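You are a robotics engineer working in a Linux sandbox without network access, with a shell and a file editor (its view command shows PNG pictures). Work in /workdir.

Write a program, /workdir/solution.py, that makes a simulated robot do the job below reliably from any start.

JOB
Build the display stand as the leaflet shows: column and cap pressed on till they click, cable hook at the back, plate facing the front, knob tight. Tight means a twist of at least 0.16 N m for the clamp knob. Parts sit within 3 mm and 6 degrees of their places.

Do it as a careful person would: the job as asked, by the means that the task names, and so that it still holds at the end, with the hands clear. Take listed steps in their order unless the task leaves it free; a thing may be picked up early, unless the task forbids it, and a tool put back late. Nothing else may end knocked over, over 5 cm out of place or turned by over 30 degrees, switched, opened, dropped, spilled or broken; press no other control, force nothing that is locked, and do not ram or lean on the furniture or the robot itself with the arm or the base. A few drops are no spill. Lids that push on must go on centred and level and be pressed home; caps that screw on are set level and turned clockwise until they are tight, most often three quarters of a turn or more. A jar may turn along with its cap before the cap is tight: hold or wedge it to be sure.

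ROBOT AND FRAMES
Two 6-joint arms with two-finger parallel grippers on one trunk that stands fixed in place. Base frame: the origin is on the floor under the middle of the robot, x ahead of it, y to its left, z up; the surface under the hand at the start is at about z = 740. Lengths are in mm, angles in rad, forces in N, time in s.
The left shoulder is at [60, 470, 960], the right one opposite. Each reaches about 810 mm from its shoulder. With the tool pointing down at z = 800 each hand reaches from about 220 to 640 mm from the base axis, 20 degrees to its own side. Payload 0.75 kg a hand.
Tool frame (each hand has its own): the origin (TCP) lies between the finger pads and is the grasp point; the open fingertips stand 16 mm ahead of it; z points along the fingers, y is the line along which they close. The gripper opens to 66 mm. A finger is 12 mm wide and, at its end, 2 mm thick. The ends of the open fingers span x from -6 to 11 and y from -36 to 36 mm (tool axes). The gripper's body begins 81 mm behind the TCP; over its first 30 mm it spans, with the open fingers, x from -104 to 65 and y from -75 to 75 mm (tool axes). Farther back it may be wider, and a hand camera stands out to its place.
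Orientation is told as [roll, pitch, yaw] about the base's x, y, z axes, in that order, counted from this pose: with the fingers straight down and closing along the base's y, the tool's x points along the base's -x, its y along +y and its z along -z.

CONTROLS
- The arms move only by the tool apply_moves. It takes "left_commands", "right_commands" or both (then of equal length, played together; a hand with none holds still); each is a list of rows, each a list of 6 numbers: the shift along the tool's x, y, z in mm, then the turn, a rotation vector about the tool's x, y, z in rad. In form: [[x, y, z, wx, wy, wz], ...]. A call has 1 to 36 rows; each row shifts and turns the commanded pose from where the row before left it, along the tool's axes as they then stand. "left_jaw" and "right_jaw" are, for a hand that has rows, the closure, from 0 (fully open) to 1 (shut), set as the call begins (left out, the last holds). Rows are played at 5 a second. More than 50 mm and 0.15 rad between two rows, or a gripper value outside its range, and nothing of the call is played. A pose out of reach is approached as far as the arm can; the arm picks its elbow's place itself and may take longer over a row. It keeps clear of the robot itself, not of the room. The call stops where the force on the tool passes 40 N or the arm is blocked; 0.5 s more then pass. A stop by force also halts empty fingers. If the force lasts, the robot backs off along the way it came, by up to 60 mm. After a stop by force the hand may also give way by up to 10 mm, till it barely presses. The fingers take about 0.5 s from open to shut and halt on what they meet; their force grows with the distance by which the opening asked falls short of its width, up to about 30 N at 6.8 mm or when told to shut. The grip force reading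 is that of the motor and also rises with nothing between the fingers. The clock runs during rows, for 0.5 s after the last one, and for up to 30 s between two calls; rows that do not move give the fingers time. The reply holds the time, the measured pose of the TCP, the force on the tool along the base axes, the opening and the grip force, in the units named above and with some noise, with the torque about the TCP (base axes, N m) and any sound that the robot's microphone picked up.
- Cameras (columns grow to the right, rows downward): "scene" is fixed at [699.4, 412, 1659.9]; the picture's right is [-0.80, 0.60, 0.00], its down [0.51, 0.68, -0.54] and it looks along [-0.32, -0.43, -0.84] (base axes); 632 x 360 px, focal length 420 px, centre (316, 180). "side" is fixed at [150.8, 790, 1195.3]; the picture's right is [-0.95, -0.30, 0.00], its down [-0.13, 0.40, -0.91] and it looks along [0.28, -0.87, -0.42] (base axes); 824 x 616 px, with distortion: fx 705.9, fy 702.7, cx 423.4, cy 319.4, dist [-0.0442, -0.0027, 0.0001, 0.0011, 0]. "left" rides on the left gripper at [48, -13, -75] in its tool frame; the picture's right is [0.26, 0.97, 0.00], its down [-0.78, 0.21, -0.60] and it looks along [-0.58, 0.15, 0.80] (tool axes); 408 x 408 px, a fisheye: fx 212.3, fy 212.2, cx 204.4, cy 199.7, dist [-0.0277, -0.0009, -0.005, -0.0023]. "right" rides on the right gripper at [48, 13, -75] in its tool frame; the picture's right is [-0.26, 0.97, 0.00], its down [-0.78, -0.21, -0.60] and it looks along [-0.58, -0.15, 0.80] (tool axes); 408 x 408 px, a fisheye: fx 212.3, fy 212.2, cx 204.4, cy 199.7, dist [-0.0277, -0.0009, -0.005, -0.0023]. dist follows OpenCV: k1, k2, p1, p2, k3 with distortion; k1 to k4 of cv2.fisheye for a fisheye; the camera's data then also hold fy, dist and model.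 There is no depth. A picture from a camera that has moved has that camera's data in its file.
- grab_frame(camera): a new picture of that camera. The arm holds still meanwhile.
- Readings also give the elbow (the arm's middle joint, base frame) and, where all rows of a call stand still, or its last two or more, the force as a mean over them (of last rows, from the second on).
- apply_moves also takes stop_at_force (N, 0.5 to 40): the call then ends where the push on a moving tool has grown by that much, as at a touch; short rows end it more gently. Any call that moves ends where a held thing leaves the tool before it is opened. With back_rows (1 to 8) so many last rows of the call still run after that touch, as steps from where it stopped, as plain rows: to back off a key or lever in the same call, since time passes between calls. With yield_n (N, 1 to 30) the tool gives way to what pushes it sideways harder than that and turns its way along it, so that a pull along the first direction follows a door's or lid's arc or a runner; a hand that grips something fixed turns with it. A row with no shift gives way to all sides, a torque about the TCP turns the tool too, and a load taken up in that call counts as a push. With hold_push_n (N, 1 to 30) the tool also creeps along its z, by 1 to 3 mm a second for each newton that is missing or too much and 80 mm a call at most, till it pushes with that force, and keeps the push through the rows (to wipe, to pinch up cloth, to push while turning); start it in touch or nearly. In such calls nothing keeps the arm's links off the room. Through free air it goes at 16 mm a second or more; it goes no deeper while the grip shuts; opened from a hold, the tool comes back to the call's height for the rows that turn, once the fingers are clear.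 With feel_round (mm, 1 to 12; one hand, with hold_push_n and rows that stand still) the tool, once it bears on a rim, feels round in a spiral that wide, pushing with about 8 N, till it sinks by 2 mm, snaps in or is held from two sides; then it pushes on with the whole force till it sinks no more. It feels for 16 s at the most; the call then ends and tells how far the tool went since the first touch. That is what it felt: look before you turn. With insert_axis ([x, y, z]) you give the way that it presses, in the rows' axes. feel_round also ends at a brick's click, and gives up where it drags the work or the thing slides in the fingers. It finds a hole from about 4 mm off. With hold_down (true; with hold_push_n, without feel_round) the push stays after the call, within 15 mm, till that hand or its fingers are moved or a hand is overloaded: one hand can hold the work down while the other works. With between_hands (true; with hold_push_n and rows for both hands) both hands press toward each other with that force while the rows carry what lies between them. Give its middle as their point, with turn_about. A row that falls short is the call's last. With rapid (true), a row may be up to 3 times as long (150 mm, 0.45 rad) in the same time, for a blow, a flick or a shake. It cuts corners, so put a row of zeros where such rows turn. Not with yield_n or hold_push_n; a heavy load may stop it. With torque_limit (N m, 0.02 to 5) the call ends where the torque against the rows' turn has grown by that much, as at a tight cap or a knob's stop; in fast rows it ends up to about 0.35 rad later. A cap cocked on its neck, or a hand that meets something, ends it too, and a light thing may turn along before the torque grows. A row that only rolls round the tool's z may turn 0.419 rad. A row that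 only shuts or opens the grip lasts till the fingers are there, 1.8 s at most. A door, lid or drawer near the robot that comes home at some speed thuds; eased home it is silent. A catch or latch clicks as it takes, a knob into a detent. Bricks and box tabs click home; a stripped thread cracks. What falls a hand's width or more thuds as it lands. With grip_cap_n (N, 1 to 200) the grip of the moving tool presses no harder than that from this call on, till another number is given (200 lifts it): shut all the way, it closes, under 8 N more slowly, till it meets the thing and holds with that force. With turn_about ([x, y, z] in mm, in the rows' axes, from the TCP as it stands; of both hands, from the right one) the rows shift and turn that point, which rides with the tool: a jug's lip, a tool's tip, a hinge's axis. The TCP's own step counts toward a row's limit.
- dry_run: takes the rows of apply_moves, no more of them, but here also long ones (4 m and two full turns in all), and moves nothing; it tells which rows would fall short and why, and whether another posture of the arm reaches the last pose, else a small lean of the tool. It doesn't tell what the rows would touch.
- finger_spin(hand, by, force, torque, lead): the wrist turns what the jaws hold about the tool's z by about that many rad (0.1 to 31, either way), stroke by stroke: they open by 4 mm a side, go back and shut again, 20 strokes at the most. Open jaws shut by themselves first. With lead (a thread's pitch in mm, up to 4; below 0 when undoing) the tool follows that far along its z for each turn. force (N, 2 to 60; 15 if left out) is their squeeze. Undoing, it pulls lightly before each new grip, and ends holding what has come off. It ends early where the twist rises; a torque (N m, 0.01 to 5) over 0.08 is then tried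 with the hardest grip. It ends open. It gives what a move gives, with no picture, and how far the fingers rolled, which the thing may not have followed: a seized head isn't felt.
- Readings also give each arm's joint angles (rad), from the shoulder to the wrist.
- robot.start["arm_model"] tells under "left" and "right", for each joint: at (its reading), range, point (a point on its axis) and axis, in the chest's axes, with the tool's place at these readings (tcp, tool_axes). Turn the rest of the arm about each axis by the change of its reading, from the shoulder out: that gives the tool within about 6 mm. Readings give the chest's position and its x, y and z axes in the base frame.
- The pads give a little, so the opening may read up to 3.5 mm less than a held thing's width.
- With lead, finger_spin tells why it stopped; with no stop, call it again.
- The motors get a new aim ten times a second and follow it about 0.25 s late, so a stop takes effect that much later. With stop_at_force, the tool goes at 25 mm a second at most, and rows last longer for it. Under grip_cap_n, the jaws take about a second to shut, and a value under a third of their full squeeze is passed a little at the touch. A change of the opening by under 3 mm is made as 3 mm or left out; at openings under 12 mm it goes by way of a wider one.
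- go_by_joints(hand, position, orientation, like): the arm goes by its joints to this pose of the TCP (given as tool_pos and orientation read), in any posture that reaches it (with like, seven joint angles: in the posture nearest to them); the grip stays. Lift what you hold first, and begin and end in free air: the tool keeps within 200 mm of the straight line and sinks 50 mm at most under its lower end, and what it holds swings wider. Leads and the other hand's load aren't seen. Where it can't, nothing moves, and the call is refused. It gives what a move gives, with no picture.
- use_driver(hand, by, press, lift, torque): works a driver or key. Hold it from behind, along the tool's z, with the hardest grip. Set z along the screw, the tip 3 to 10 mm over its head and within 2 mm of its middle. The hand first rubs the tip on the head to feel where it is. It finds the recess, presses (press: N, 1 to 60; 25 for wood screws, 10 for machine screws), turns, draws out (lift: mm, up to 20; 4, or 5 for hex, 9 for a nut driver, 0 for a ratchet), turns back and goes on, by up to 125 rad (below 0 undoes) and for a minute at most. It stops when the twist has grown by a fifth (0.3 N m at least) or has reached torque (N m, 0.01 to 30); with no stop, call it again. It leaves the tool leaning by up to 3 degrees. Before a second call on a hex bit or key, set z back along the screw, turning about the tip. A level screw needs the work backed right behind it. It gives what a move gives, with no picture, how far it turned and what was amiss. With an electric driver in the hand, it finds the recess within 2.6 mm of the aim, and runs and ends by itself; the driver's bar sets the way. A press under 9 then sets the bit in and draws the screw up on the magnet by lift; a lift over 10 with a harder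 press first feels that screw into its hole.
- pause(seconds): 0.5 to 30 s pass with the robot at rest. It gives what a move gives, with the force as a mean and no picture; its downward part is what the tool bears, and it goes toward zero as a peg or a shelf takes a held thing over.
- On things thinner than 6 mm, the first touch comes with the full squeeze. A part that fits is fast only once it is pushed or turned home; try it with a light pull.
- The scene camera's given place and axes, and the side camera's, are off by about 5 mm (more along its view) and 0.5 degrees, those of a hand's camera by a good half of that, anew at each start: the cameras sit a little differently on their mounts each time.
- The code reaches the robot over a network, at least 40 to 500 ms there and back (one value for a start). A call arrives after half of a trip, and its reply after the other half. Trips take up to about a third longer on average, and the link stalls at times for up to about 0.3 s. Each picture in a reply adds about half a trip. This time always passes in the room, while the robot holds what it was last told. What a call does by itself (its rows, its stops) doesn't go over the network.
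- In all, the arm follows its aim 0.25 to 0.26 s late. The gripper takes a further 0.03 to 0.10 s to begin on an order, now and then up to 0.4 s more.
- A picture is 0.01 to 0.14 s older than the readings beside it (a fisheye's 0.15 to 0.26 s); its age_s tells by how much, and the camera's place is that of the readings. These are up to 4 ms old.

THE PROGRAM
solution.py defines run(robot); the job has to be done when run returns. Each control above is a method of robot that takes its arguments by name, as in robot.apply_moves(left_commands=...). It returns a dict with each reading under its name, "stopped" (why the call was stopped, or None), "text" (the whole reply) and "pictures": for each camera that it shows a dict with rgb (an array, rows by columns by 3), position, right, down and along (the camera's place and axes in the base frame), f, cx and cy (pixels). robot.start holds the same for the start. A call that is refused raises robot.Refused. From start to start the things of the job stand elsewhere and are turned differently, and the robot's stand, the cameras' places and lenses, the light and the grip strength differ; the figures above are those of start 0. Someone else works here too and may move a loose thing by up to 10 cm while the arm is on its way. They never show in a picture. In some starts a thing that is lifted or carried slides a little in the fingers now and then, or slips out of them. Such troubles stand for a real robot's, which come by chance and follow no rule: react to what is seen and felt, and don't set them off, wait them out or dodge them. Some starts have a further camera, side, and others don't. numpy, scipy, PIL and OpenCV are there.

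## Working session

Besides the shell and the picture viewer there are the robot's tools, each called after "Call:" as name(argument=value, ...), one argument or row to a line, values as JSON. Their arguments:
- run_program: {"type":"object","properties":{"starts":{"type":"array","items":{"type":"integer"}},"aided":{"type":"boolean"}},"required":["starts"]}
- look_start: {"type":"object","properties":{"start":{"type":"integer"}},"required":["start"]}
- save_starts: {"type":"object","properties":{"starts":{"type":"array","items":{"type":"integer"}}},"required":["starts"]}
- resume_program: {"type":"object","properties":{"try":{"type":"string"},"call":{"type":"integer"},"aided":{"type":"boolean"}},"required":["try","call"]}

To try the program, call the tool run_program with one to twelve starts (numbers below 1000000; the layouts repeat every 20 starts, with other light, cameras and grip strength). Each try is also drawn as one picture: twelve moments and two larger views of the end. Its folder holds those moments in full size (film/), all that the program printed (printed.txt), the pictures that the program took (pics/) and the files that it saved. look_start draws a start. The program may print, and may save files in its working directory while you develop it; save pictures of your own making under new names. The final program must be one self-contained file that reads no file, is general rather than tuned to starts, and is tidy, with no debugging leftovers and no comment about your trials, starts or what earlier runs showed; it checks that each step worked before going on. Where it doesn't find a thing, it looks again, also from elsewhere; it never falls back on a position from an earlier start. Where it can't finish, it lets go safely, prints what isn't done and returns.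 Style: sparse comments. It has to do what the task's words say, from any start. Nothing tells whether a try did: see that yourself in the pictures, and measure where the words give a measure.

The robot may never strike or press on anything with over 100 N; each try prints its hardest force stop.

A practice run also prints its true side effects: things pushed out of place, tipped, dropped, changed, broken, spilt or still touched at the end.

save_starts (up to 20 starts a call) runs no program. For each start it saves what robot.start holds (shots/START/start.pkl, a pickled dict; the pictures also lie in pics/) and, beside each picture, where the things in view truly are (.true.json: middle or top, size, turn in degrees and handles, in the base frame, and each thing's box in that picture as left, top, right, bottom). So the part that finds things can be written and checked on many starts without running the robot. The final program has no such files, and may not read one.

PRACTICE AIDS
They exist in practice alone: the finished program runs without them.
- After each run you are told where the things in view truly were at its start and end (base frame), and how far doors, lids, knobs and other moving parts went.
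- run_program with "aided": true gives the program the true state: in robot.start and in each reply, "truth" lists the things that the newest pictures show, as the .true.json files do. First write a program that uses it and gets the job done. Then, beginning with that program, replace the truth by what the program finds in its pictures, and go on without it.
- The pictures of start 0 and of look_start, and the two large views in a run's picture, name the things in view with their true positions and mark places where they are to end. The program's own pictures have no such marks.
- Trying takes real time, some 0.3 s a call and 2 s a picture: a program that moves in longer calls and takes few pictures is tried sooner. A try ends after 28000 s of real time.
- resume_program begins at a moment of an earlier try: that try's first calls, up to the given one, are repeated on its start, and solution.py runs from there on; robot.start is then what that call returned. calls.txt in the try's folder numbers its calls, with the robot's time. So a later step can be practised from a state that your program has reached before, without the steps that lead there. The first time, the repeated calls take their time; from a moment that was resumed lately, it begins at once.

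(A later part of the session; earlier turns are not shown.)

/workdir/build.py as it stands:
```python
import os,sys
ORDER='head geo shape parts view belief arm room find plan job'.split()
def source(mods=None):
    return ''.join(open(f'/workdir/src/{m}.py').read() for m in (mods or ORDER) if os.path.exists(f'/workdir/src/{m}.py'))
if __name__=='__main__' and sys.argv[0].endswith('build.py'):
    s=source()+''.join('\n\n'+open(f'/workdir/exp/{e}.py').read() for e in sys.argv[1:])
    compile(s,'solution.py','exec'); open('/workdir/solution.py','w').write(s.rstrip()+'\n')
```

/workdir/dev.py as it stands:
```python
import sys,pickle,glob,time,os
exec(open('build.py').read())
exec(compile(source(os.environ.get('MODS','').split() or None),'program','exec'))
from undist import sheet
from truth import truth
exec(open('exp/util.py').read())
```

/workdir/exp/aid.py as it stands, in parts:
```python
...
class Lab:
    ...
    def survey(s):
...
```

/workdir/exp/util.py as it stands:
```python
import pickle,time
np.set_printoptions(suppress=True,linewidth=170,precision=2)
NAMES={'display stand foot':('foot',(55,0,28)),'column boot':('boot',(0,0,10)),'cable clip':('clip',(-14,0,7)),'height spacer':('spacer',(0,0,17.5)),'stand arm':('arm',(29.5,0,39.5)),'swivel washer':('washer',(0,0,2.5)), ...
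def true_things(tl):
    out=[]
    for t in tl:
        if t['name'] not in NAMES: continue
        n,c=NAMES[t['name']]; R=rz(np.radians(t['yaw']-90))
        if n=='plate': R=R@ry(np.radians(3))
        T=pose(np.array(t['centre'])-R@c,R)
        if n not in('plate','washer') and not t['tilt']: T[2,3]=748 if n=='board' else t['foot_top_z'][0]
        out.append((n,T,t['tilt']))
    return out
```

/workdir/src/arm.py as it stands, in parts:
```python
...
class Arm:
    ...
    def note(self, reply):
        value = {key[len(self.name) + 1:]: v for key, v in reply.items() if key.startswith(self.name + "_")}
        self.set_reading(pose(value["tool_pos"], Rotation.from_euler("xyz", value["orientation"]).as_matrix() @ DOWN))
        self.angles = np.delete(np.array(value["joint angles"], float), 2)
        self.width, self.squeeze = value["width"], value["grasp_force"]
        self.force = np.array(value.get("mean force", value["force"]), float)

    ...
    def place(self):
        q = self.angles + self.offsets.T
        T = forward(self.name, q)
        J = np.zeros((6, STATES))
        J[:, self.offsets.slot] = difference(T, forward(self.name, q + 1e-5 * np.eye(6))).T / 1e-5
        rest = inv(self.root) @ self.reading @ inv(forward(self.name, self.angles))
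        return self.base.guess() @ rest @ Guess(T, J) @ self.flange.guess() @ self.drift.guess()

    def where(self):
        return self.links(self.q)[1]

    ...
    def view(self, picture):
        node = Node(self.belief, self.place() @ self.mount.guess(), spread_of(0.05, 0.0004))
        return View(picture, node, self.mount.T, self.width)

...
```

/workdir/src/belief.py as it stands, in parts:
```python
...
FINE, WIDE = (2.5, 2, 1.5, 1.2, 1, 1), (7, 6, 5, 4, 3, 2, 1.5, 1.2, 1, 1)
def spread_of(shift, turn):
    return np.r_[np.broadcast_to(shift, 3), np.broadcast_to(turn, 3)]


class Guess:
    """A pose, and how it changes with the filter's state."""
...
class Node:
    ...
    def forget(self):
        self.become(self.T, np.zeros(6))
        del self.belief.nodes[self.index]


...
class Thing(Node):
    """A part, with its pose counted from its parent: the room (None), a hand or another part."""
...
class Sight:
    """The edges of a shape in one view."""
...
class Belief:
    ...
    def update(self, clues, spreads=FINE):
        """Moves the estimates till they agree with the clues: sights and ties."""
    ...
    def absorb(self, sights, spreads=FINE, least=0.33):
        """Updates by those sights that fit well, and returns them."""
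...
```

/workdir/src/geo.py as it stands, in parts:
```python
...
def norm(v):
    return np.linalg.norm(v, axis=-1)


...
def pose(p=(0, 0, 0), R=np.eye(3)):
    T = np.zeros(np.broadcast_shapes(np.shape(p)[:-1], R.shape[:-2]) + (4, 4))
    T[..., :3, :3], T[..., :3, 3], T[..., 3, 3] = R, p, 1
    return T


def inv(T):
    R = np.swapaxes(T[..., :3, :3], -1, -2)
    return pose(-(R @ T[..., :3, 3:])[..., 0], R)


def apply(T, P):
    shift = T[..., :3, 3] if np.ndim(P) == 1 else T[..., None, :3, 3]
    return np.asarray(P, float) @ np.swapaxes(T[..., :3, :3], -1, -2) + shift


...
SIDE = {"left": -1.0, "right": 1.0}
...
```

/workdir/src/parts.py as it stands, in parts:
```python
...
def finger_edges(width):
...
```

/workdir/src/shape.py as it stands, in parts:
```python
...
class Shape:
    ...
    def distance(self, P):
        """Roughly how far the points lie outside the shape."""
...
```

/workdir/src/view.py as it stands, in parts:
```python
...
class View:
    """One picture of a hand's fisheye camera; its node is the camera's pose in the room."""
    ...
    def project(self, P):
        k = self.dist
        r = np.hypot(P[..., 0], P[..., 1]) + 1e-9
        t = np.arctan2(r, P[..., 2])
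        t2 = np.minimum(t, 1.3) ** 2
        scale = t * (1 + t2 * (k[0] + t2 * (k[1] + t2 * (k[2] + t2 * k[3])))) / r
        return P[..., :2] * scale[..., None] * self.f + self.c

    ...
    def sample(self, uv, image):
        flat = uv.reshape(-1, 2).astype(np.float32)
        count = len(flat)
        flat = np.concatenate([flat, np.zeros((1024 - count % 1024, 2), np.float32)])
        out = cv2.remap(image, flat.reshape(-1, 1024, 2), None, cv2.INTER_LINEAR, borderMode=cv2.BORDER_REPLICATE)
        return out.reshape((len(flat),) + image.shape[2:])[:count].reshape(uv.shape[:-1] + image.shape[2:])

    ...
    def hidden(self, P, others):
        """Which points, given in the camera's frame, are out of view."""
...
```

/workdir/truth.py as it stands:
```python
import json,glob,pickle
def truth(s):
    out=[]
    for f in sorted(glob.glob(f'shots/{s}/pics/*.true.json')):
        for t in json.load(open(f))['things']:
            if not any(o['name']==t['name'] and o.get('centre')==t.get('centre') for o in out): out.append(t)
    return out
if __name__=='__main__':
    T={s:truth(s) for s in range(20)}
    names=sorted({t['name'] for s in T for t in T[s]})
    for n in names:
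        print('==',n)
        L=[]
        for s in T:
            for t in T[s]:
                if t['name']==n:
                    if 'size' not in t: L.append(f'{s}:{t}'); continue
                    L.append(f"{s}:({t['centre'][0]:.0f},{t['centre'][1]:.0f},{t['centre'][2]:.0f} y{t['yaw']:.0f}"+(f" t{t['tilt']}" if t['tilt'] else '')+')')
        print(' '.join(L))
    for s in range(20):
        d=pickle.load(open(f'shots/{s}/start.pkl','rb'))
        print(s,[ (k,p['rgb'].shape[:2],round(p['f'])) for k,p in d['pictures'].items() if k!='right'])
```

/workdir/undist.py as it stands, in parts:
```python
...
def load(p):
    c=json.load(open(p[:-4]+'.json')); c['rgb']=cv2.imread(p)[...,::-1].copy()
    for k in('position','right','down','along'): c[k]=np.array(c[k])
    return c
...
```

Call:
run_program(
  starts=[30,31,32,33,34,35,36,37,38,39],
  aided=true,
)

```text
start 30: the program ran to its end; ended at 41 s after 24 calls; force stops 0; side effects: none; picture: runs/020_start30/film.png
truly, at the start (base frame, mm): display stand foot middle [495.0, -90.0, 776.0], turned -90.0 degrees; column boot middle [517.0, 183.0, 758.0], turned 82.0 degrees; cable clip middle [489.0, 80.0, 755.0], turned -90.0 degrees; height spacer middle [438.0, 165.0, 765.0], turned 161.0 degrees; height spacer middle [394.0, 307.0, 757.0], turned -18.0 degrees; stand arm middle [436.0, -452.0, 779.0], turned 90.0 degrees; swivel washer middle [585.0, -375.0, 758.0], turned -90.0 degrees; mounting plate middle [562.0, -280.0, 799.0], turned -90.0 degrees; stand column middle [590.0, 180.0, 848.0], turned -90.0 degrees; clamp knob middle [505.0, -375.0, 756.0], turned -90.0 degrees; column cap middle [375.0, 87.0, 757.0], turned -80.0 degrees; cream parts board middle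 [495.0, -90.0, 774.0], turned -90.0 degrees
truly, at the end (base frame, mm): display stand foot middle [495.0, -90.0, 776.0], turned -90.0 degrees; column boot middle [517.0, 183.0, 758.0], turned 82.0 degrees; cable clip middle [489.0, 80.0, 755.0], turned -90.0 degrees; height spacer middle [438.0, 165.0, 765.0], turned 161.0 degrees; height spacer middle [394.0, 307.0, 757.0], turned -18.0 degrees; stand arm middle [436.0, -452.0, 779.0], turned 90.0 degrees; swivel washer middle [585.0, -375.0, 758.0], turned -90.0 degrees; mounting plate middle [562.0, -280.0, 799.0], turned -90.0 degrees; stand column middle [590.0, 180.0, 848.0], turned -90.0 degrees; clamp knob middle [505.0, -375.0, 756.0], turned -90.0 degrees; column cap middle [375.0, 87.0, 757.0], turned -80.0 degrees; cream parts board middle [495.0, -90.0, 774.0], turned -90.0 degrees; orange cloth middle [704.0, 377.0, 766.0], its own corners [[590.0, 419.0, 741.0], [730.0, 393.0, 741.0], [846.0, 299.0, 741.0], [648.0, 418.0, 800.0]], 19% lying open

start 31: the program ran to its end; ended at 44 s after 24 calls; force stops 0; side effects: none; picture: runs/020_start31/film.png
truly, at the start (base frame, mm): display stand foot middle [445.0, -40.0, 776.0], turned -90.0 degrees; column boot middle [527.0, 109.0, 758.0], turned 94.0 degrees; cable clip middle [439.0, 130.0, 755.0], turned -90.0 degrees; height spacer middle [350.0, 329.0, 757.0], turned 80.0 degrees; height spacer middle [326.0, 235.0, 765.0], turned 110.0 degrees; stand arm middle [305.0, -334.0, 787.0], turned -5.0 degrees; swivel washer middle [535.0, -325.0, 758.0], turned -90.0 degrees; mounting plate middle [515.0, -246.0, 798.0], turned -105.0 degrees; stand column middle [540.0, 230.0, 848.0], turned -90.0 degrees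; clamp knob middle [455.0, -325.0, 756.0], turned -90.0 degrees; column cap middle [339.0, 163.0, 757.0], turned 81.0 degrees; cream parts board middle [445.0, -40.0, 774.0], turned -90.0 degrees; display stand leaflet middle [711.0, -42.0, 873.0], turned -90.0 degrees
truly, at the end (base frame, mm): display stand foot middle [445.0, -40.0, 776.0], turned -90.0 degrees; column boot middle [527.0, 109.0, 758.0], turned 94.0 degrees; cable clip middle [439.0, 130.0, 755.0], turned -90.0 degrees; height spacer middle [350.0, 329.0, 757.0], turned 80.0 degrees; height spacer middle [326.0, 235.0, 765.0], turned 110.0 degrees; stand arm middle [305.0, -334.0, 787.0], turned -5.0 degrees; swivel washer middle [535.0, -325.0, 758.0], turned -90.0 degrees; mounting plate middle [515.0, -246.0, 798.0], turned -105.0 degrees; stand column middle [540.0, 230.0, 848.0], turned -90.0 degrees; clamp knob middle [455.0, -325.0, 756.0], turned -90.0 degrees; column cap middle [339.0, 163.0, 757.0], turned 81.0 degrees; cream parts board middle [445.0, -40.0, 774.0], turned -90.0 degrees; orange cloth middle [654.0, 427.0, 766.0], its own corners [[540.0, 469.0, 741.0], [680.0, 443.0, 741.0], [796.0, 349.0, 741.0], [598.0, 468.0, 800.0]], 19% lying open; display stand leaflet middle [711.0, -42.0, 873.0], turned -90.0 degrees

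start 32: the program ran to its end; ended at 41 s after 24 calls; force stops 0; side effects: none; picture: runs/020_start32/film.png
truly, at the start (base frame, mm): display stand foot middle [442.0, -23.0, 776.0], turned 84.0 degrees; column boot middle [529.0, 149.0, 758.0], turned 85.0 degrees; cable clip middle [410.0, 167.0, 755.0], turned 95.0 degrees; height spacer middle [446.0, 293.0, 763.0], turned 68.0 degrees; height spacer middle [307.0, 326.0, 757.0], turned 50.0 degrees; stand arm middle [345.0, -428.0, 779.0], turned 63.0 degrees; swivel washer middle [535.0, -325.0, 758.0], turned -90.0 degrees; mounting plate middle [512.0, -230.0, 799.0], turned -90.0 degrees; stand column middle [540.0, 230.0, 848.0], turned -90.0 degrees; clamp knob middle [455.0, -325.0, 756.0], turned -90.0 degrees; column cap middle [337.0, 156.0, 757.0], turned 6.0 degrees; cream parts board middle [445.0, -40.0, 774.0], turned -90.0 degrees; display stand leaflet middle [711.0, 8.0, 873.0], turned -89.0 degrees; orange cloth middle [654.0, 427.0, 766.0], its own corners [[540.0, 469.0, 741.0], [680.0, 443.0, 741.0], [796.0, 349.0, 741.0], [598.0, 468.0, 800.0]], 19% lying open
truly, at the end (base frame, mm): display stand foot middle [442.0, -23.0, 776.0], turned 84.0 degrees; column boot middle [529.0, 149.0, 758.0], turned 85.0 degrees; cable clip middle [410.0, 167.0, 755.0], turned 95.0 degrees; height spacer middle [446.0, 293.0, 763.0], turned 68.0 degrees; height spacer middle [307.0, 326.0, 757.0], turned 50.0 degrees; stand arm middle [345.0, -428.0, 779.0], turned 63.0 degrees; swivel washer middle [535.0, -325.0, 758.0], turned -90.0 degrees; mounting plate middle [512.0, -230.0, 799.0], turned -90.0 degrees; stand column middle [540.0, 230.0, 848.0], turned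 -90.0 degrees; clamp knob middle [455.0, -325.0, 756.0], turned -90.0 degrees; column cap middle [337.0, 156.0, 757.0], turned 6.0 degrees; cream parts board middle [445.0, -40.0, 774.0], turned -90.0 degrees; orange cloth middle [654.0, 427.0, 766.0], its own corners [[540.0, 469.0, 741.0], [680.0, 443.0, 741.0], [796.0, 349.0, 741.0], [598.0, 468.0, 800.0]], 19% lying open

start 33: the program ran to its end; ended at 41 s after 24 calls; force stops 0; side effects: none; picture: runs/020_start33/film.png
truly, at the start (base frame, mm): display stand foot middle [492.0, -61.0, 776.0], turned 86.0 degrees; column boot middle [640.0, 86.0, 758.0], turned 143.0 degrees; cable clip middle [533.0, 154.0, 755.0], turned -91.0 degrees; height spacer middle [519.0, 283.0, 764.0], turned 110.0 degrees; height spacer middle [446.0, 242.0, 765.0], turned -35.0 degrees; stand arm middle [441.0, -288.0, 787.0], turned 142.0 degrees; swivel washer middle [627.0, -327.0, 758.0], turned -88.0 degrees; mounting plate middle [602.0, -232.0, 799.0], turned -88.0 degrees; stand column middle [616.0, 228.0, 848.0], turned -88.0 degrees; clamp knob middle [547.0, -329.0, 756.0], turned -88.0 degrees; column cap middle [408.0, 123.0, 757.0], turned -170.0 degrees; cream parts board middle [529.0, -44.0, 774.0], turned -88.0 degrees
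truly, at the end (base frame, mm): display stand foot middle [492.0, -61.0, 776.0], turned 86.0 degrees; column boot middle [640.0, 86.0, 758.0], turned 143.0 degrees; cable clip middle [533.0, 154.0, 755.0], turned -91.0 degrees; height spacer middle [519.0, 283.0, 764.0], turned 110.0 degrees; height spacer middle [446.0, 242.0, 765.0], turned -35.0 degrees; stand arm middle [441.0, -288.0, 787.0], turned 142.0 degrees; swivel washer middle [627.0, -327.0, 758.0], turned -88.0 degrees; mounting plate middle [602.0, -232.0, 799.0], turned -88.0 degrees; stand column middle [616.0, 228.0, 848.0], turned -88.0 degrees; clamp knob middle [547.0, -329.0, 756.0], turned -88.0 degrees; column cap middle [408.0, 123.0, 757.0], turned -170.0 degrees; cream parts board middle [529.0, -44.0, 774.0], turned -88.0 degrees

start 34: the program ran to its end; ended at 40 s after 24 calls; force stops 0; side effects: none; picture: runs/020_start34/film.png
truly, at the start (base frame, mm): display stand foot middle [545.0, -40.0, 776.0], turned -90.0 degrees; column boot middle [630.0, 162.0, 758.0], turned 74.0 degrees; cable clip middle [395.0, 20.0, 755.0], turned 123.0 degrees; height spacer middle [547.0, 239.0, 765.0], turned 77.0 degrees; height spacer middle [449.0, 356.0, 757.0], turned 137.0 degrees; stand arm middle [459.0, -249.0, 787.0], turned -56.0 degrees; swivel washer middle [635.0, -325.0, 758.0], turned -90.0 degrees; mounting plate middle [612.0, -230.0, 799.0], turned -90.0 degrees; stand column middle [677.0, 296.0, 764.0], turned 72.0 degrees; clamp knob middle [555.0, -325.0, 756.0], turned -90.0 degrees; column cap middle [448.0, 160.0, 757.0], turned 167.0 degrees; cream parts board middle [545.0, -40.0, 774.0], turned -90.0 degrees
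truly, at the end (base frame, mm): display stand foot middle [545.0, -40.0, 776.0], turned -90.0 degrees; column boot middle [630.0, 162.0, 758.0], turned 74.0 degrees; cable clip middle [395.0, 20.0, 755.0], turned 123.0 degrees; height spacer middle [547.0, 239.0, 765.0], turned 77.0 degrees; height spacer middle [449.0, 356.0, 757.0], turned 137.0 degrees; stand arm middle [459.0, -249.0, 787.0], turned -56.0 degrees; swivel washer middle [635.0, -325.0, 758.0], turned -90.0 degrees; mounting plate middle [612.0, -230.0, 799.0], turned -90.0 degrees; stand column middle [677.0, 296.0, 764.0], turned 72.0 degrees; clamp knob middle [555.0, -325.0, 756.0], turned -90.0 degrees; column cap middle [448.0, 160.0, 757.0], turned 167.0 degrees; cream parts board middle [545.0, -40.0, 774.0], turned -90.0 degrees

start 35: the program ran to its end; ended at 53 s after 24 calls; force stops 0; side effects: none; picture: runs/020_start35/film.png
truly, at the start (base frame, mm): display stand foot middle [445.0, -40.0, 776.0], turned -90.0 degrees; column boot middle [557.0, 134.0, 758.0], turned 38.0 degrees; cable clip middle [455.0, 202.0, 755.0], turned 110.0 degrees; height spacer middle [319.0, 328.0, 757.0], turned -60.0 degrees; height spacer middle [413.0, 302.0, 762.0], turned 28.0 degrees; stand arm middle [343.0, -321.0, 787.0], turned 173.0 degrees; swivel washer middle [535.0, -325.0, 758.0], turned -90.0 degrees; mounting plate middle [512.0, -230.0, 799.0], turned -90.0 degrees; stand column middle [540.0, 230.0, 848.0], turned -90.0 degrees; clamp knob middle [438.0, -303.0, 756.0], turned -18.0 degrees; column cap middle [345.0, 130.0, 757.0], turned -90.0 degrees; cream parts board middle [445.0, -40.0, 774.0], turned -90.0 degrees
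truly, at the end (base frame, mm): display stand foot middle [445.0, -40.0, 776.0], turned -90.0 degrees; column boot middle [557.0, 134.0, 758.0], turned 38.0 degrees; cable clip middle [455.0, 202.0, 755.0], turned 110.0 degrees; height spacer middle [319.0, 328.0, 757.0], turned -60.0 degrees; height spacer middle [413.0, 302.0, 762.0], turned 28.0 degrees; stand arm middle [343.0, -321.0, 787.0], turned 173.0 degrees; swivel washer middle [535.0, -325.0, 758.0], turned -90.0 degrees; mounting plate middle [512.0, -230.0, 799.0], turned -90.0 degrees; stand column middle [540.0, 230.0, 848.0], turned -90.0 degrees; clamp knob middle [438.0, -303.0, 756.0], turned -18.0 degrees; column cap middle [345.0, 130.0, 757.0], turned -90.0 degrees; cream parts board middle [445.0, -40.0, 774.0], turned -90.0 degrees; orange cloth middle [654.0, 427.0, 766.0], its own corners [[540.0, 469.0, 741.0], [680.0, 443.0, 741.0], [796.0, 349.0, 741.0], [598.0, 468.0, 800.0]], 19% lying open

start 36: the program ran to its end; ended at 52 s after 24 calls; force stops 0; side effects: none; picture: runs/020_start36/film.png
truly, at the start (base frame, mm): display stand foot middle [451.0, -25.0, 776.0], turned 171.0 degrees; column boot middle [535.0, 130.0, 758.0], turned -90.0 degrees; cable clip middle [439.0, 130.0, 755.0], turned -90.0 degrees; height spacer middle [285.0, 261.0, 764.0], turned 54.0 degrees; height spacer middle [396.0, 219.0, 765.0], turned -74.0 degrees; stand arm middle [363.0, -250.0, 787.0], turned 172.0 degrees; mounting plate middle [512.0, -230.0, 799.0], turned -90.0 degrees; stand column middle [540.0, 230.0, 848.0], turned -90.0 degrees; clamp knob middle [471.0, -342.0, 756.0], turned 149.0 degrees; column cap middle [345.0, 130.0, 757.0], turned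 -90.0 degrees; cream parts board middle [445.0, -40.0, 774.0], turned -90.0 degrees; display stand leaflet middle [715.0, -40.0, 873.0], turned -90.0 degrees
truly, at the end (base frame, mm): display stand foot middle [451.0, -25.0, 776.0], turned 171.0 degrees; column boot middle [535.0, 130.0, 758.0], turned -90.0 degrees; cable clip middle [439.0, 130.0, 755.0], turned -90.0 degrees; height spacer middle [285.0, 261.0, 764.0], turned 54.0 degrees; height spacer middle [396.0, 219.0, 765.0], turned -74.0 degrees; stand arm middle [363.0, -250.0, 787.0], turned 172.0 degrees; swivel washer middle [535.0, -325.0, 758.0], turned -90.0 degrees; mounting plate middle [512.0, -230.0, 799.0], turned -90.0 degrees; stand column middle [540.0, 230.0, 848.0], turned -90.0 degrees; clamp knob middle [471.0, -342.0, 756.0], turned 149.0 degrees; column cap middle [345.0, 130.0, 757.0], turned -90.0 degrees; cream parts board middle [445.0, -40.0, 774.0], turned -90.0 degrees; orange cloth middle [654.0, 427.0, 766.0], its own corners [[540.0, 469.0, 741.0], [680.0, 443.0, 741.0], [796.0, 349.0, 741.0], [598.0, 468.0, 800.0]], 19% lying open; display stand leaflet middle [715.0, -40.0, 873.0], turned -90.0 degrees

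start 37: the program ran to its end; ended at 49 s after 24 calls; force stops 0; side effects: none; picture: runs/020_start37/film.png
truly, at the start (base frame, mm): display stand foot middle [490.0, -115.0, 776.0], turned -5.0 degrees; column boot middle [569.0, 51.0, 758.0], turned -102.0 degrees; cable clip middle [304.0, -24.0, 755.0], turned -140.0 degrees; height spacer middle [378.0, 177.0, 765.0], turned 92.0 degrees; height spacer middle [309.0, 205.0, 765.0], turned 36.0 degrees; stand arm middle [357.0, -377.0, 787.0], turned -96.0 degrees; swivel washer middle [535.0, -375.0, 758.0], turned -90.0 degrees; mounting plate middle [512.0, -280.0, 799.0], turned -90.0 degrees; stand column middle [550.0, 168.0, 766.0], turned -4.0 degrees; clamp knob middle [455.0, -375.0, 756.0], turned -90.0 degrees; column cap middle [359.0, 105.0, 757.0], turned 75.0 degrees; cream parts board middle [445.0, -90.0, 774.0], turned -90.0 degrees
truly, at the end (base frame, mm): display stand foot middle [490.0, -115.0, 776.0], turned -5.0 degrees; column boot middle [569.0, 51.0, 758.0], turned -102.0 degrees; cable clip middle [304.0, -24.0, 755.0], turned -140.0 degrees; height spacer middle [378.0, 177.0, 765.0], turned 92.0 degrees; height spacer middle [309.0, 205.0, 765.0], turned 36.0 degrees; stand arm middle [357.0, -377.0, 787.0], turned -96.0 degrees; swivel washer middle [535.0, -375.0, 758.0], turned -90.0 degrees; mounting plate middle [512.0, -280.0, 799.0], turned -90.0 degrees; stand column middle [550.0, 168.0, 766.0], turned -4.0 degrees; clamp knob middle [455.0, -375.0, 756.0], turned -90.0 degrees; column cap middle [359.0, 105.0, 757.0], turned 75.0 degrees; cream parts board middle [445.0, -90.0, 774.0], turned -90.0 degrees; orange cloth middle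 [654.0, 377.0, 766.0], its own corners [[540.0, 419.0, 741.0], [680.0, 393.0, 741.0], [796.0, 299.0, 741.0], [598.0, 418.0, 800.0]], 19% lying open; display stand leaflet middle [715.0, -90.0, 873.0], turned -90.0 degrees

start 38: the program ran to its end; ended at 42 s after 24 calls; force stops 0; side effects: none; picture: runs/020_start38/film.png
truly, at the start (base frame, mm): display stand foot middle [445.0, -40.0, 776.0], turned -90.0 degrees; column boot middle [307.0, 196.0, 758.0], turned -164.0 degrees; cable clip middle [418.0, 157.0, 755.0], turned -1.0 degrees; height spacer middle [290.0, 287.0, 762.0], turned -4.0 degrees; height spacer middle [427.0, 345.0, 757.0], turned 120.0 degrees; stand arm middle [313.0, -276.0, 787.0], turned -117.0 degrees; swivel washer middle [535.0, -325.0, 758.0], turned -90.0 degrees; mounting plate middle [512.0, -230.0, 799.0], turned -90.0 degrees; stand column middle [557.0, 237.0, 766.0], turned 5.0 degrees; clamp knob middle [455.0, -325.0, 756.0], turned -90.0 degrees; column cap middle [345.0, 130.0, 757.0], turned -90.0 degrees; cream parts board middle [445.0, -40.0, 774.0], turned -90.0 degrees
truly, at the end (base frame, mm): display stand foot middle [445.0, -40.0, 776.0], turned -90.0 degrees; column boot middle [307.0, 196.0, 758.0], turned -164.0 degrees; cable clip middle [418.0, 157.0, 755.0], turned -1.0 degrees; height spacer middle [290.0, 287.0, 762.0], turned -4.0 degrees; height spacer middle [427.0, 345.0, 757.0], turned 120.0 degrees; stand arm middle [313.0, -276.0, 787.0], turned -117.0 degrees; swivel washer middle [535.0, -325.0, 758.0], turned -90.0 degrees; mounting plate middle [512.0, -230.0, 799.0], turned -90.0 degrees; stand column middle [557.0, 237.0, 766.0], turned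 5.0 degrees; clamp knob middle [455.0, -325.0, 756.0], turned -90.0 degrees; column cap middle [345.0, 130.0, 757.0], turned -90.0 degrees; cream parts board middle [445.0, -40.0, 774.0], turned -90.0 degrees; orange cloth middle [654.0, 427.0, 766.0], its own corners [[540.0, 469.0, 741.0], [680.0, 443.0, 741.0], [796.0, 349.0, 741.0], [598.0, 468.0, 800.0]], 19% lying open; display stand leaflet middle [713.0, -97.0, 873.0], turned -89.0 degrees

start 39: the program ran to its end; ended at 47 s after 24 calls; force stops 0; side effects: none; picture: runs/020_start39/film.png
truly, at the start (base frame, mm): display stand foot middle [535.0, -99.0, 776.0], turned -88.0 degrees; column boot middle [646.0, 58.0, 758.0], turned -171.0 degrees; cable clip middle [512.0, 49.0, 755.0], turned 81.0 degrees; height spacer middle [538.0, 290.0, 757.0], turned -99.0 degrees; height spacer middle [397.0, 206.0, 765.0], turned 105.0 degrees; stand arm middle [435.0, -319.0, 787.0], turned 177.0 degrees; swivel washer middle [635.0, -380.0, 758.0], turned -88.0 degrees; mounting plate middle [609.0, -286.0, 799.0], turned -88.0 degrees; stand column middle [619.0, 175.0, 848.0], turned -88.0 degrees; clamp knob middle [555.0, -383.0, 756.0], turned -88.0 degrees; column cap middle [428.0, 68.0, 757.0], turned -88.0 degrees; cream parts board middle [535.0, -99.0, 774.0], turned -88.0 degrees
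truly, at the end (base frame, mm): display stand foot middle [535.0, -99.0, 776.0], turned -88.0 degrees; column boot middle [646.0, 58.0, 758.0], turned -171.0 degrees; cable clip middle [512.0, 49.0, 755.0], turned 81.0 degrees; height spacer middle [538.0, 290.0, 757.0], turned -99.0 degrees; height spacer middle [397.0, 206.0, 765.0], turned 105.0 degrees; stand arm middle [435.0, -319.0, 787.0], turned 177.0 degrees; swivel washer middle [635.0, -380.0, 758.0], turned -88.0 degrees; mounting plate middle [609.0, -286.0, 799.0], turned -88.0 degrees; stand column middle [619.0, 175.0, 848.0], turned -88.0 degrees; clamp knob middle [555.0, -383.0, 756.0], turned -88.0 degrees; column cap middle [428.0, 68.0, 757.0], turned -88.0 degrees; cream parts board middle [535.0, -99.0, 774.0], turned -88.0 degrees
```

```bash
cd /workdir && cat >> dev.py <<'EOF'
def load_survey(s):
    st,log=pickle.load(open(glob.glob(f'runs/0[12][90]_start{s}/survey.pkl')[0],'rb'))
    tl=list(st['truth'])
    for l in log:
        tl+=[t for t in l[2]['truth'] if not any(o['name']==t['name'] and norm(np.array(o['centre'])-t['centre'])<5 for o in tl)]
    return st,log,tl
EOF
cat > t4.py <<'EOF'
exec(open('dev.py').read())
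out=[]
for s in range(20,40):
    st,log,tl=load_survey(s)
    class Rb: start=st
    b=Belief(); A={h:Arm(Rb,b,h) for h in SIDE}
    T=[Thing(b,n,X,spread_of([.7,.7,.2],[.001,.001,.01]) if not tilt and n not in('plate','washer') else spread_of(2,.05)) for n,X,tilt in true_things(tl) if not tilt or n=='plate']
    big=[t for t in T if t.kind in('board','foot')]
    for h,a in A.items():
        v=View(st['pictures'][h],a.mount,pose(),a.width); b.update([Sight(v,finger_edges(a.width),lambda:Guess(pose()))],WIDE)
    seen=set()
    for i in (2,3,4,5,6,0,7,8,9,10,11,1):
        h,m,g=log[i]
        for a in A.values(): a.note(m)
        a=A[h]; v=a.view(g['pictures'][h])
        if h not in seen: b.update([Sight(v,t.shape,t.place) for t in big],(16,14,12,10,8,6,4,3,2,1.5,1,1)); seen.add(h)
        S=[Sight(v,t.shape,t.place,[o for o in T if o is not t]) for t in T]; good=b.absorb(S,WIDE)
        bd=[t for t in T if t.kind=='board'][0]
        rec={'s':s,'i':i,'score':{x.place.__self__.kind:x.score for x in S if x.count>15}}
        al=[(o.shape,o.where()) for o in T]
        def col(P,others):
            pc=apply(inv(v.node.T),P); ok=~v.hidden(pc,others); return v.sample(v.project(pc[ok]),v.image)
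        r=np.random.default_rng(0)
        rec['board']=col(apply(bd.T,np.c_[r.uniform(-140,140,300),r.uniform(-310,310,300),np.full(300,.5)]),al)
        rec['mat']=col(apply(bd.T,np.c_[r.uniform(-100,140,100),r.choice([-1,1],100)*r.uniform(330,420,100),np.full(100,-7.5)]),al)
        for x in good:
            t=x.place.__self__
            if t.kind=='board' or x.score<0.5: continue
            P=r.uniform(-1,1,(6000,3))*t.shape.half+t.shape.centre; P=P[t.shape.distance(P)<-1.2][:80]
            rec[t.kind]=col(apply(t.T,P),[(o.shape,o.where()) for o in T if o is not t and o is not bd])
        out.append(rec); v.node.forget()
    print(s,[round(r['score'].get('board',0),2) for r in out[-12:]],[int(np.median(r['mat'][:,1])) if len(r['mat']) else 0 for r in out[-12:]])
pickle.dump(out,open('colours.pkl','wb'))
EOF
time python3 t4.py
cat > t5.py <<'EOF'
import pickle,numpy as np
np.set_printoptions(precision=2,suppress=True,linewidth=170)
O=[r for r in pickle.load(open('colours.pkl','rb')) if r['score'].get('board',0)>0.5 and len(r['mat'])>10 and len(r['board'])>10]
f=lambda c:np.stack([np.log((c[...,0]+4)/(c[...,1]+4)),np.log((c[...,2]+4)/(c[...,1]+4)),np.log(c.mean(-1)+4)],-1)
for ref in (None,'mat','board'):
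  print('ref',ref)
  for k in 'mat board foot boot cap arm spacer column clip knob plate washer'.split():
    X=np.concatenate([f(r[k])-(np.median(f(r[ref]),0) if ref else 0) for r in O if k in r]); print(f'{k:7}',*np.percentile(X,[3,25,50,75,97],axis=0).T)
EOF
python3 t5.py
```

```text
20 [np.float64(0.93), np.float64(0.95), np.float64(0.94), np.float64(0.92), np.float64(0.9), np.float64(0.89), np.float64(0.93), np.float64(0.94), np.float64(0.94), np.float64(0.95), np.float64(0.94), np.float64(0.9)] [130, 122, 107, 126, 132, 133, 92, 98, 107, 97, 112, 109]
21 [np.float64(0.86), np.float64(0.9), np.float64(0.93), np.float64(0.91), np.float64(0.87), np.float64(0.86), np.float64(0.89), np.float64(0.91), np.float64(0.94), np.float64(0.91), np.float64(0.87), np.float64(0.84)] [127, 126, 117, 116, 125, 129, 81, 99, 105, 88, 113, 110]
22 [np.float64(0.84), np.float64(0.91), np.float64(0.86), np.float64(0.7), np.float64(0.79), np.float64(0.76), np.float64(0.92), np.float64(0.91), np.float64(0.94), np.float64(0.94), np.float64(0.89), np.float64(0.9)] [176, 172, 173, 180, 190, 178, 134, 136, 141, 122, 127, 119]
23 [np.float64(0.83), np.float64(0.85), np.float64(0.79), np.float64(0.76), np.float64(0.77), np.float64(0.75), np.float64(0.9), np.float64(0.91), np.float64(0.87), np.float64(0.95), np.float64(0.92), np.float64(0.9)] [140, 152, 131, 133, 142, 132, 80, 92, 105, 99, 98, 99]
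24 [np.float64(0.88), np.float64(0.91), np.float64(0.9), np.float64(0.89), np.float64(0.86), np.float64(0.81), np.float64(0.9), np.float64(0.93), np.float64(0.91), np.float64(0.95), np.float64(0.92), np.float64(0.89)] [135, 135, 115, 116, 121, 124, 110, 120, 118, 111, 121, 118]
25 [np.float64(0.85), np.float64(0.87), np.float64(0.88), np.float64(0.84), np.float64(0.83), np.float64(0.8), np.float64(0.88), np.float64(0.87), np.float64(0.87), np.float64(0.84), np.float64(0.76), np.float64(0.81)] [108, 105, 99, 91, 100, 112, 100, 102, 101, 89, 100, 94]
26 [np.float64(0.23), np.float64(0.18), np.float64(0.17), np.float64(0.16), np.float64(0.11), np.float64(0.11), np.float64(0.92), np.float64(0.94), np.float64(0.95), np.float64(0.95), np.float64(0.92), np.float64(0.9)] [150, 172, 146, 140, 152, 160, 109, 111, 113, 100, 120, 124]
27 [np.float64(0.84), np.float64(0.86), np.float64(0.87), np.float64(0.7), np.float64(0.72), np.float64(0.71), np.float64(0.86), np.float64(0.91), np.float64(0.92), np.float64(0.94), np.float64(0.9), np.float64(0.84)] [157, 172, 157, 166, 161, 151, 121, 134, 155, 140, 147, 131]
28 [np.float64(0.91), np.float64(0.89), np.float64(0.91), np.float64(0.86), np.float64(0.86), np.float64(0.89), np.float64(0.88), np.float64(0.85), np.float64(0.88), np.float64(0.95), np.float64(0.79), np.float64(0.81)] [143, 142, 142, 125, 131, 141, 106, 108, 107, 113, 111, 108]
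29 [np.float64(0.75), np.float64(0.6), np.float64(0.26), np.float64(0.54), np.float64(0.31), np.float64(0.79), np.float64(0.94), np.float64(0.95), np.float64(0.94), np.float64(0.95), np.float64(0.94), np.float64(0.94)] [153, 143, 139, 147, 161, 147, 114, 140, 137, 117, 127, 138]
30 [np.float64(0.92), np.float64(0.93), np.float64(0.93), np.float64(0.83), np.float64(0.87), np.float64(0.81), np.float64(0.93), np.float64(0.94), np.float64(0.94), np.float64(0.94), np.float64(0.94), np.float64(0.82)] [134, 165, 135, 147, 153, 132, 116, 119, 119, 97, 128, 105]
31 [np.float64(0.95), np.float64(0.95), np.float64(0.95), np.float64(0.91), np.float64(0.93), np.float64(0.88), np.float64(0.31), np.float64(0.16), np.float64(0.16), np.float64(0.17), np.float64(0.18), np.float64(0.18)] [128, 139, 120, 121, 127, 126, 138, 137, 115, 98, 121, 121]
32 [np.float64(0.86), np.float64(0.87), np.float64(0.84), np.float64(0.83), np.float64(0.85), np.float64(0.79), np.float64(0.95), np.float64(0.94), np.float64(0.94), np.float64(0.94), np.float64(0.93), np.float64(0.9)] [153, 94, 132, 126, 128, 130, 120, 131, 105, 103, 121, 129]
33 [np.float64(0.85), np.float64(0.88), np.float64(0.86), np.float64(0.87), np.float64(0.75), np.float64(0.73), np.float64(0.89), np.float64(0.92), np.float64(0.91), np.float64(0.93), np.float64(0.88), np.float64(0.85)] [143, 141, 129, 135, 148, 138, 160, 192, 182, 137, 191, 175]
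34 [np.float64(0.89), np.float64(0.92), np.float64(0.9), np.float64(0.93), np.float64(0.9), np.float64(0.79), np.float64(0.88), np.float64(0.91), np.float64(0.92), np.float64(0.94), np.float64(0.9), np.float64(0.83)] [179, 177, 172, 175, 173, 178, 134, 134, 127, 115, 130, 126]
35 [np.float64(0.93), np.float64(0.92), np.float64(0.91), np.float64(0.88), np.float64(0.9), np.float64(0.84), np.float64(0.94), np.float64(0.92), np.float64(0.93), np.float64(0.93), np.float64(0.92), np.float64(0.89)] [131, 144, 123, 122, 134, 151, 133, 93, 129, 112, 139, 132]
36 [np.float64(0.88), np.float64(0.95), np.float64(0.94), np.float64(0.85), np.float64(0.91), np.float64(0.87), np.float64(0.93), np.float64(0.92), np.float64(0.95), np.float64(0.95), np.float64(0.95), np.float64(0.9)] [149, 150, 125, 126, 145, 149, 145, 145, 140, 122, 128, 141]
37 [np.float64(0.88), np.float64(0.86), np.float64(0.84), np.float64(0.74), np.float64(0.77), np.float64(0.75), np.float64(0.89), np.float64(0.82), np.float64(0.87), np.float64(0.9), np.float64(0.85), np.float64(0.87)] [154, 157, 134, 162, 151, 164, 139, 138, 145, 114, 146, 125]
38 [np.float64(0.91), np.float64(0.91), np.float64(0.89), np.float64(0.86), np.float64(0.84), np.float64(0.82), np.float64(0.92), np.float64(0.87), np.float64(0.89), np.float64(0.93), np.float64(0.87), np.float64(0.89)] [153, 168, 161, 152, 159, 158, 141, 131, 131, 104, 126, 137]
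39 [np.float64(0.43), np.float64(0.34), np.float64(0.51), np.float64(0.1), np.float64(0.15), np.float64(0.5), np.float64(0.89), np.float64(0.91), np.float64(0.92), np.float64(0.92), np.float64(0.9), np.float64(0.81)] [130, 151, 106, 123, 102, 141, 105, 124, 117, 104, 112, 108]
ref None
mat     [-0.36 -0.31 -0.28 -0.25 -0.06] [-0.28 -0.25 -0.22 -0.19 -0.14] [4.02 4.55 4.7  4.83 5.08]
board   [-0.01  0.04  0.07  0.09  0.13] [-0.24 -0.2  -0.17 -0.14 -0.04] [4.72 5.16 5.29 5.39 5.53]
foot    [-0.04  0.02  0.05  0.08  0.12] [-0.21 -0.09 -0.07 -0.03  0.  ] [3.92 4.28 4.43 4.58 5.24]
boot    [-0.02  0.05  0.08  0.12  0.2 ] [-0.35 -0.2  -0.15 -0.11 -0.04] [3.06 3.69 3.93 4.19 4.58]
cap     [-0.02  0.03  0.06  0.09  0.14] [-0.23 -0.11 -0.08 -0.04 -0.  ] [3.84 4.27 4.39 4.52 4.83]
arm     [-0.07  0.04  0.07  0.09  0.14] [-0.28 -0.17 -0.11 -0.07 -0.01] [3.16 3.83 4.09 4.3  4.79]
spacer  [-0.18 -0.05  0.    0.06  0.13] [-0.27 -0.19 -0.13 -0.08 -0.03] [3.51 4.13 4.5  4.89 5.28]
column  [-0.09  0.01  0.05  0.08  0.15] [-0.29 -0.23 -0.19 -0.16 -0.1 ] [4.15 4.64 4.8  4.92 5.14]
clip    [0.45 0.6  0.71 0.83 1.11] [-0.44 -0.27 -0.2  -0.15 -0.09] [3.89 4.45 4.73 4.91 5.16]
knob    [0.6  0.8  0.92 1.   1.14] [-0.34 -0.24 -0.19 -0.15 -0.08] [4.14 4.6  4.77 4.89 5.07]
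plate   [-0.26 -0.17 -0.12 -0.06  0.04] [-0.1   0.04  0.11  0.19  0.27] [4.03 4.3  4.53 4.78 5.08]
washer  [0.15 0.23 0.26 0.28 0.32] [-0.87 -0.78 -0.72 -0.64 -0.36] [4.52 4.69 4.84 4.95 5.14]
ref mat
mat     [-0.03 -0.01  0.    0.02  0.22] [-0.02 -0.01  0.    0.01  0.06] [-0.61 -0.06  0.    0.04  0.14]
board   [0.25 0.33 0.36 0.37 0.39] [0.   0.03 0.04 0.06 0.16] [0.03 0.47 0.56 0.65 0.84]
foot    [0.29 0.32 0.33 0.34 0.38] [0.01 0.13 0.16 0.17 0.19] [-0.8  -0.44 -0.29 -0.17  0.5 ]
boot    [0.29 0.34 0.36 0.39 0.46] [-0.12  0.01  0.07  0.1   0.15] [-1.61 -1.03 -0.82 -0.59 -0.27]
cap     [0.3  0.32 0.33 0.35 0.4 ] [-0.01  0.11  0.14  0.15  0.18] [-0.87 -0.47 -0.38 -0.28 -0.04]
arm     [0.26 0.32 0.34 0.36 0.4 ] [-0.05  0.06  0.13  0.16  0.18] [-1.49 -0.83 -0.58 -0.41 -0.14]
spacer  [0.1  0.23 0.29 0.34 0.38] [-0.04  0.03  0.08  0.13  0.16] [-1.26 -0.67 -0.27  0.11  0.41]
column  [0.21 0.31 0.34 0.36 0.42] [-0.06 -0.    0.01  0.05  0.1 ] [-0.53 -0.09  0.07  0.2   0.35]
clip    [0.72 0.89 0.99 1.11 1.39] [-0.21 -0.05  0.02  0.06  0.11] [-0.79 -0.29 -0.02  0.14  0.35]
knob    [0.88 1.09 1.21 1.29 1.43] [-0.12 -0.01  0.03  0.08  0.13] [-0.5   0.01  0.11  0.22  0.39]
plate   [0.04 0.12 0.16 0.21 0.31] [0.13 0.26 0.34 0.41 0.47] [-0.63 -0.38 -0.16  0.14  0.49]
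washer  [0.45 0.51 0.54 0.55 0.58] [-0.62 -0.55 -0.49 -0.42 -0.14] [-0.06  0.07  0.14  0.26  0.58]
ref board
mat     [-0.39 -0.37 -0.35 -0.32 -0.11] [-0.14 -0.06 -0.05 -0.03  0.02] [-1.22 -0.68 -0.59 -0.51 -0.4 ]
board   [-0.04 -0.01  0.    0.01  0.06] [-0.06 -0.01  0.    0.01  0.05] [-0.54 -0.07  0.    0.05  0.13]
foot    [-0.06 -0.04 -0.02  0.    0.08] [-0.05  0.08  0.11  0.13  0.15] [-1.34 -0.97 -0.87 -0.77 -0.07]
boot    [-0.05 -0.01  0.02  0.06  0.14] [-0.19 -0.05  0.02  0.06  0.11] [-2.19 -1.59 -1.38 -1.15 -0.83]
cap     [-0.05 -0.03 -0.    0.03  0.09] [-0.08  0.05  0.09  0.12  0.14] [-1.44 -0.99 -0.91 -0.84 -0.67]
arm     [-0.1  -0.04 -0.02  0.01  0.07] [-0.1   0.01  0.07  0.11  0.13] [-2.11 -1.44 -1.2  -1.04 -0.65]
spacer  [-0.23 -0.09 -0.04 -0.    0.05] [-0.12 -0.02  0.03  0.08  0.12] [-1.8  -1.2  -0.81 -0.43 -0.1 ]
column  [-0.15 -0.04 -0.01  0.02  0.09] [-0.14 -0.05 -0.03  0.01  0.05] [-1.1  -0.64 -0.48 -0.37 -0.25]
clip    [0.41 0.54 0.65 0.76 1.04] [-0.26 -0.1  -0.03  0.02  0.06] [-1.39 -0.86 -0.57 -0.4  -0.24]
knob    [0.54 0.74 0.85 0.93 1.07] [-0.17 -0.06 -0.02  0.03  0.08] [-1.07 -0.6  -0.5  -0.43 -0.27]
plate   [-0.31 -0.24 -0.19 -0.13 -0.03] [0.07 0.21 0.28 0.36 0.43] [-1.18 -0.99 -0.77 -0.49 -0.23]
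washer  [0.09 0.16 0.18 0.19 0.22] [-0.68 -0.6  -0.54 -0.47 -0.18] [-0.67 -0.54 -0.47 -0.36 -0.15]
real	3m23.322s
user	6m14.233s
sys	0m1.676s
```

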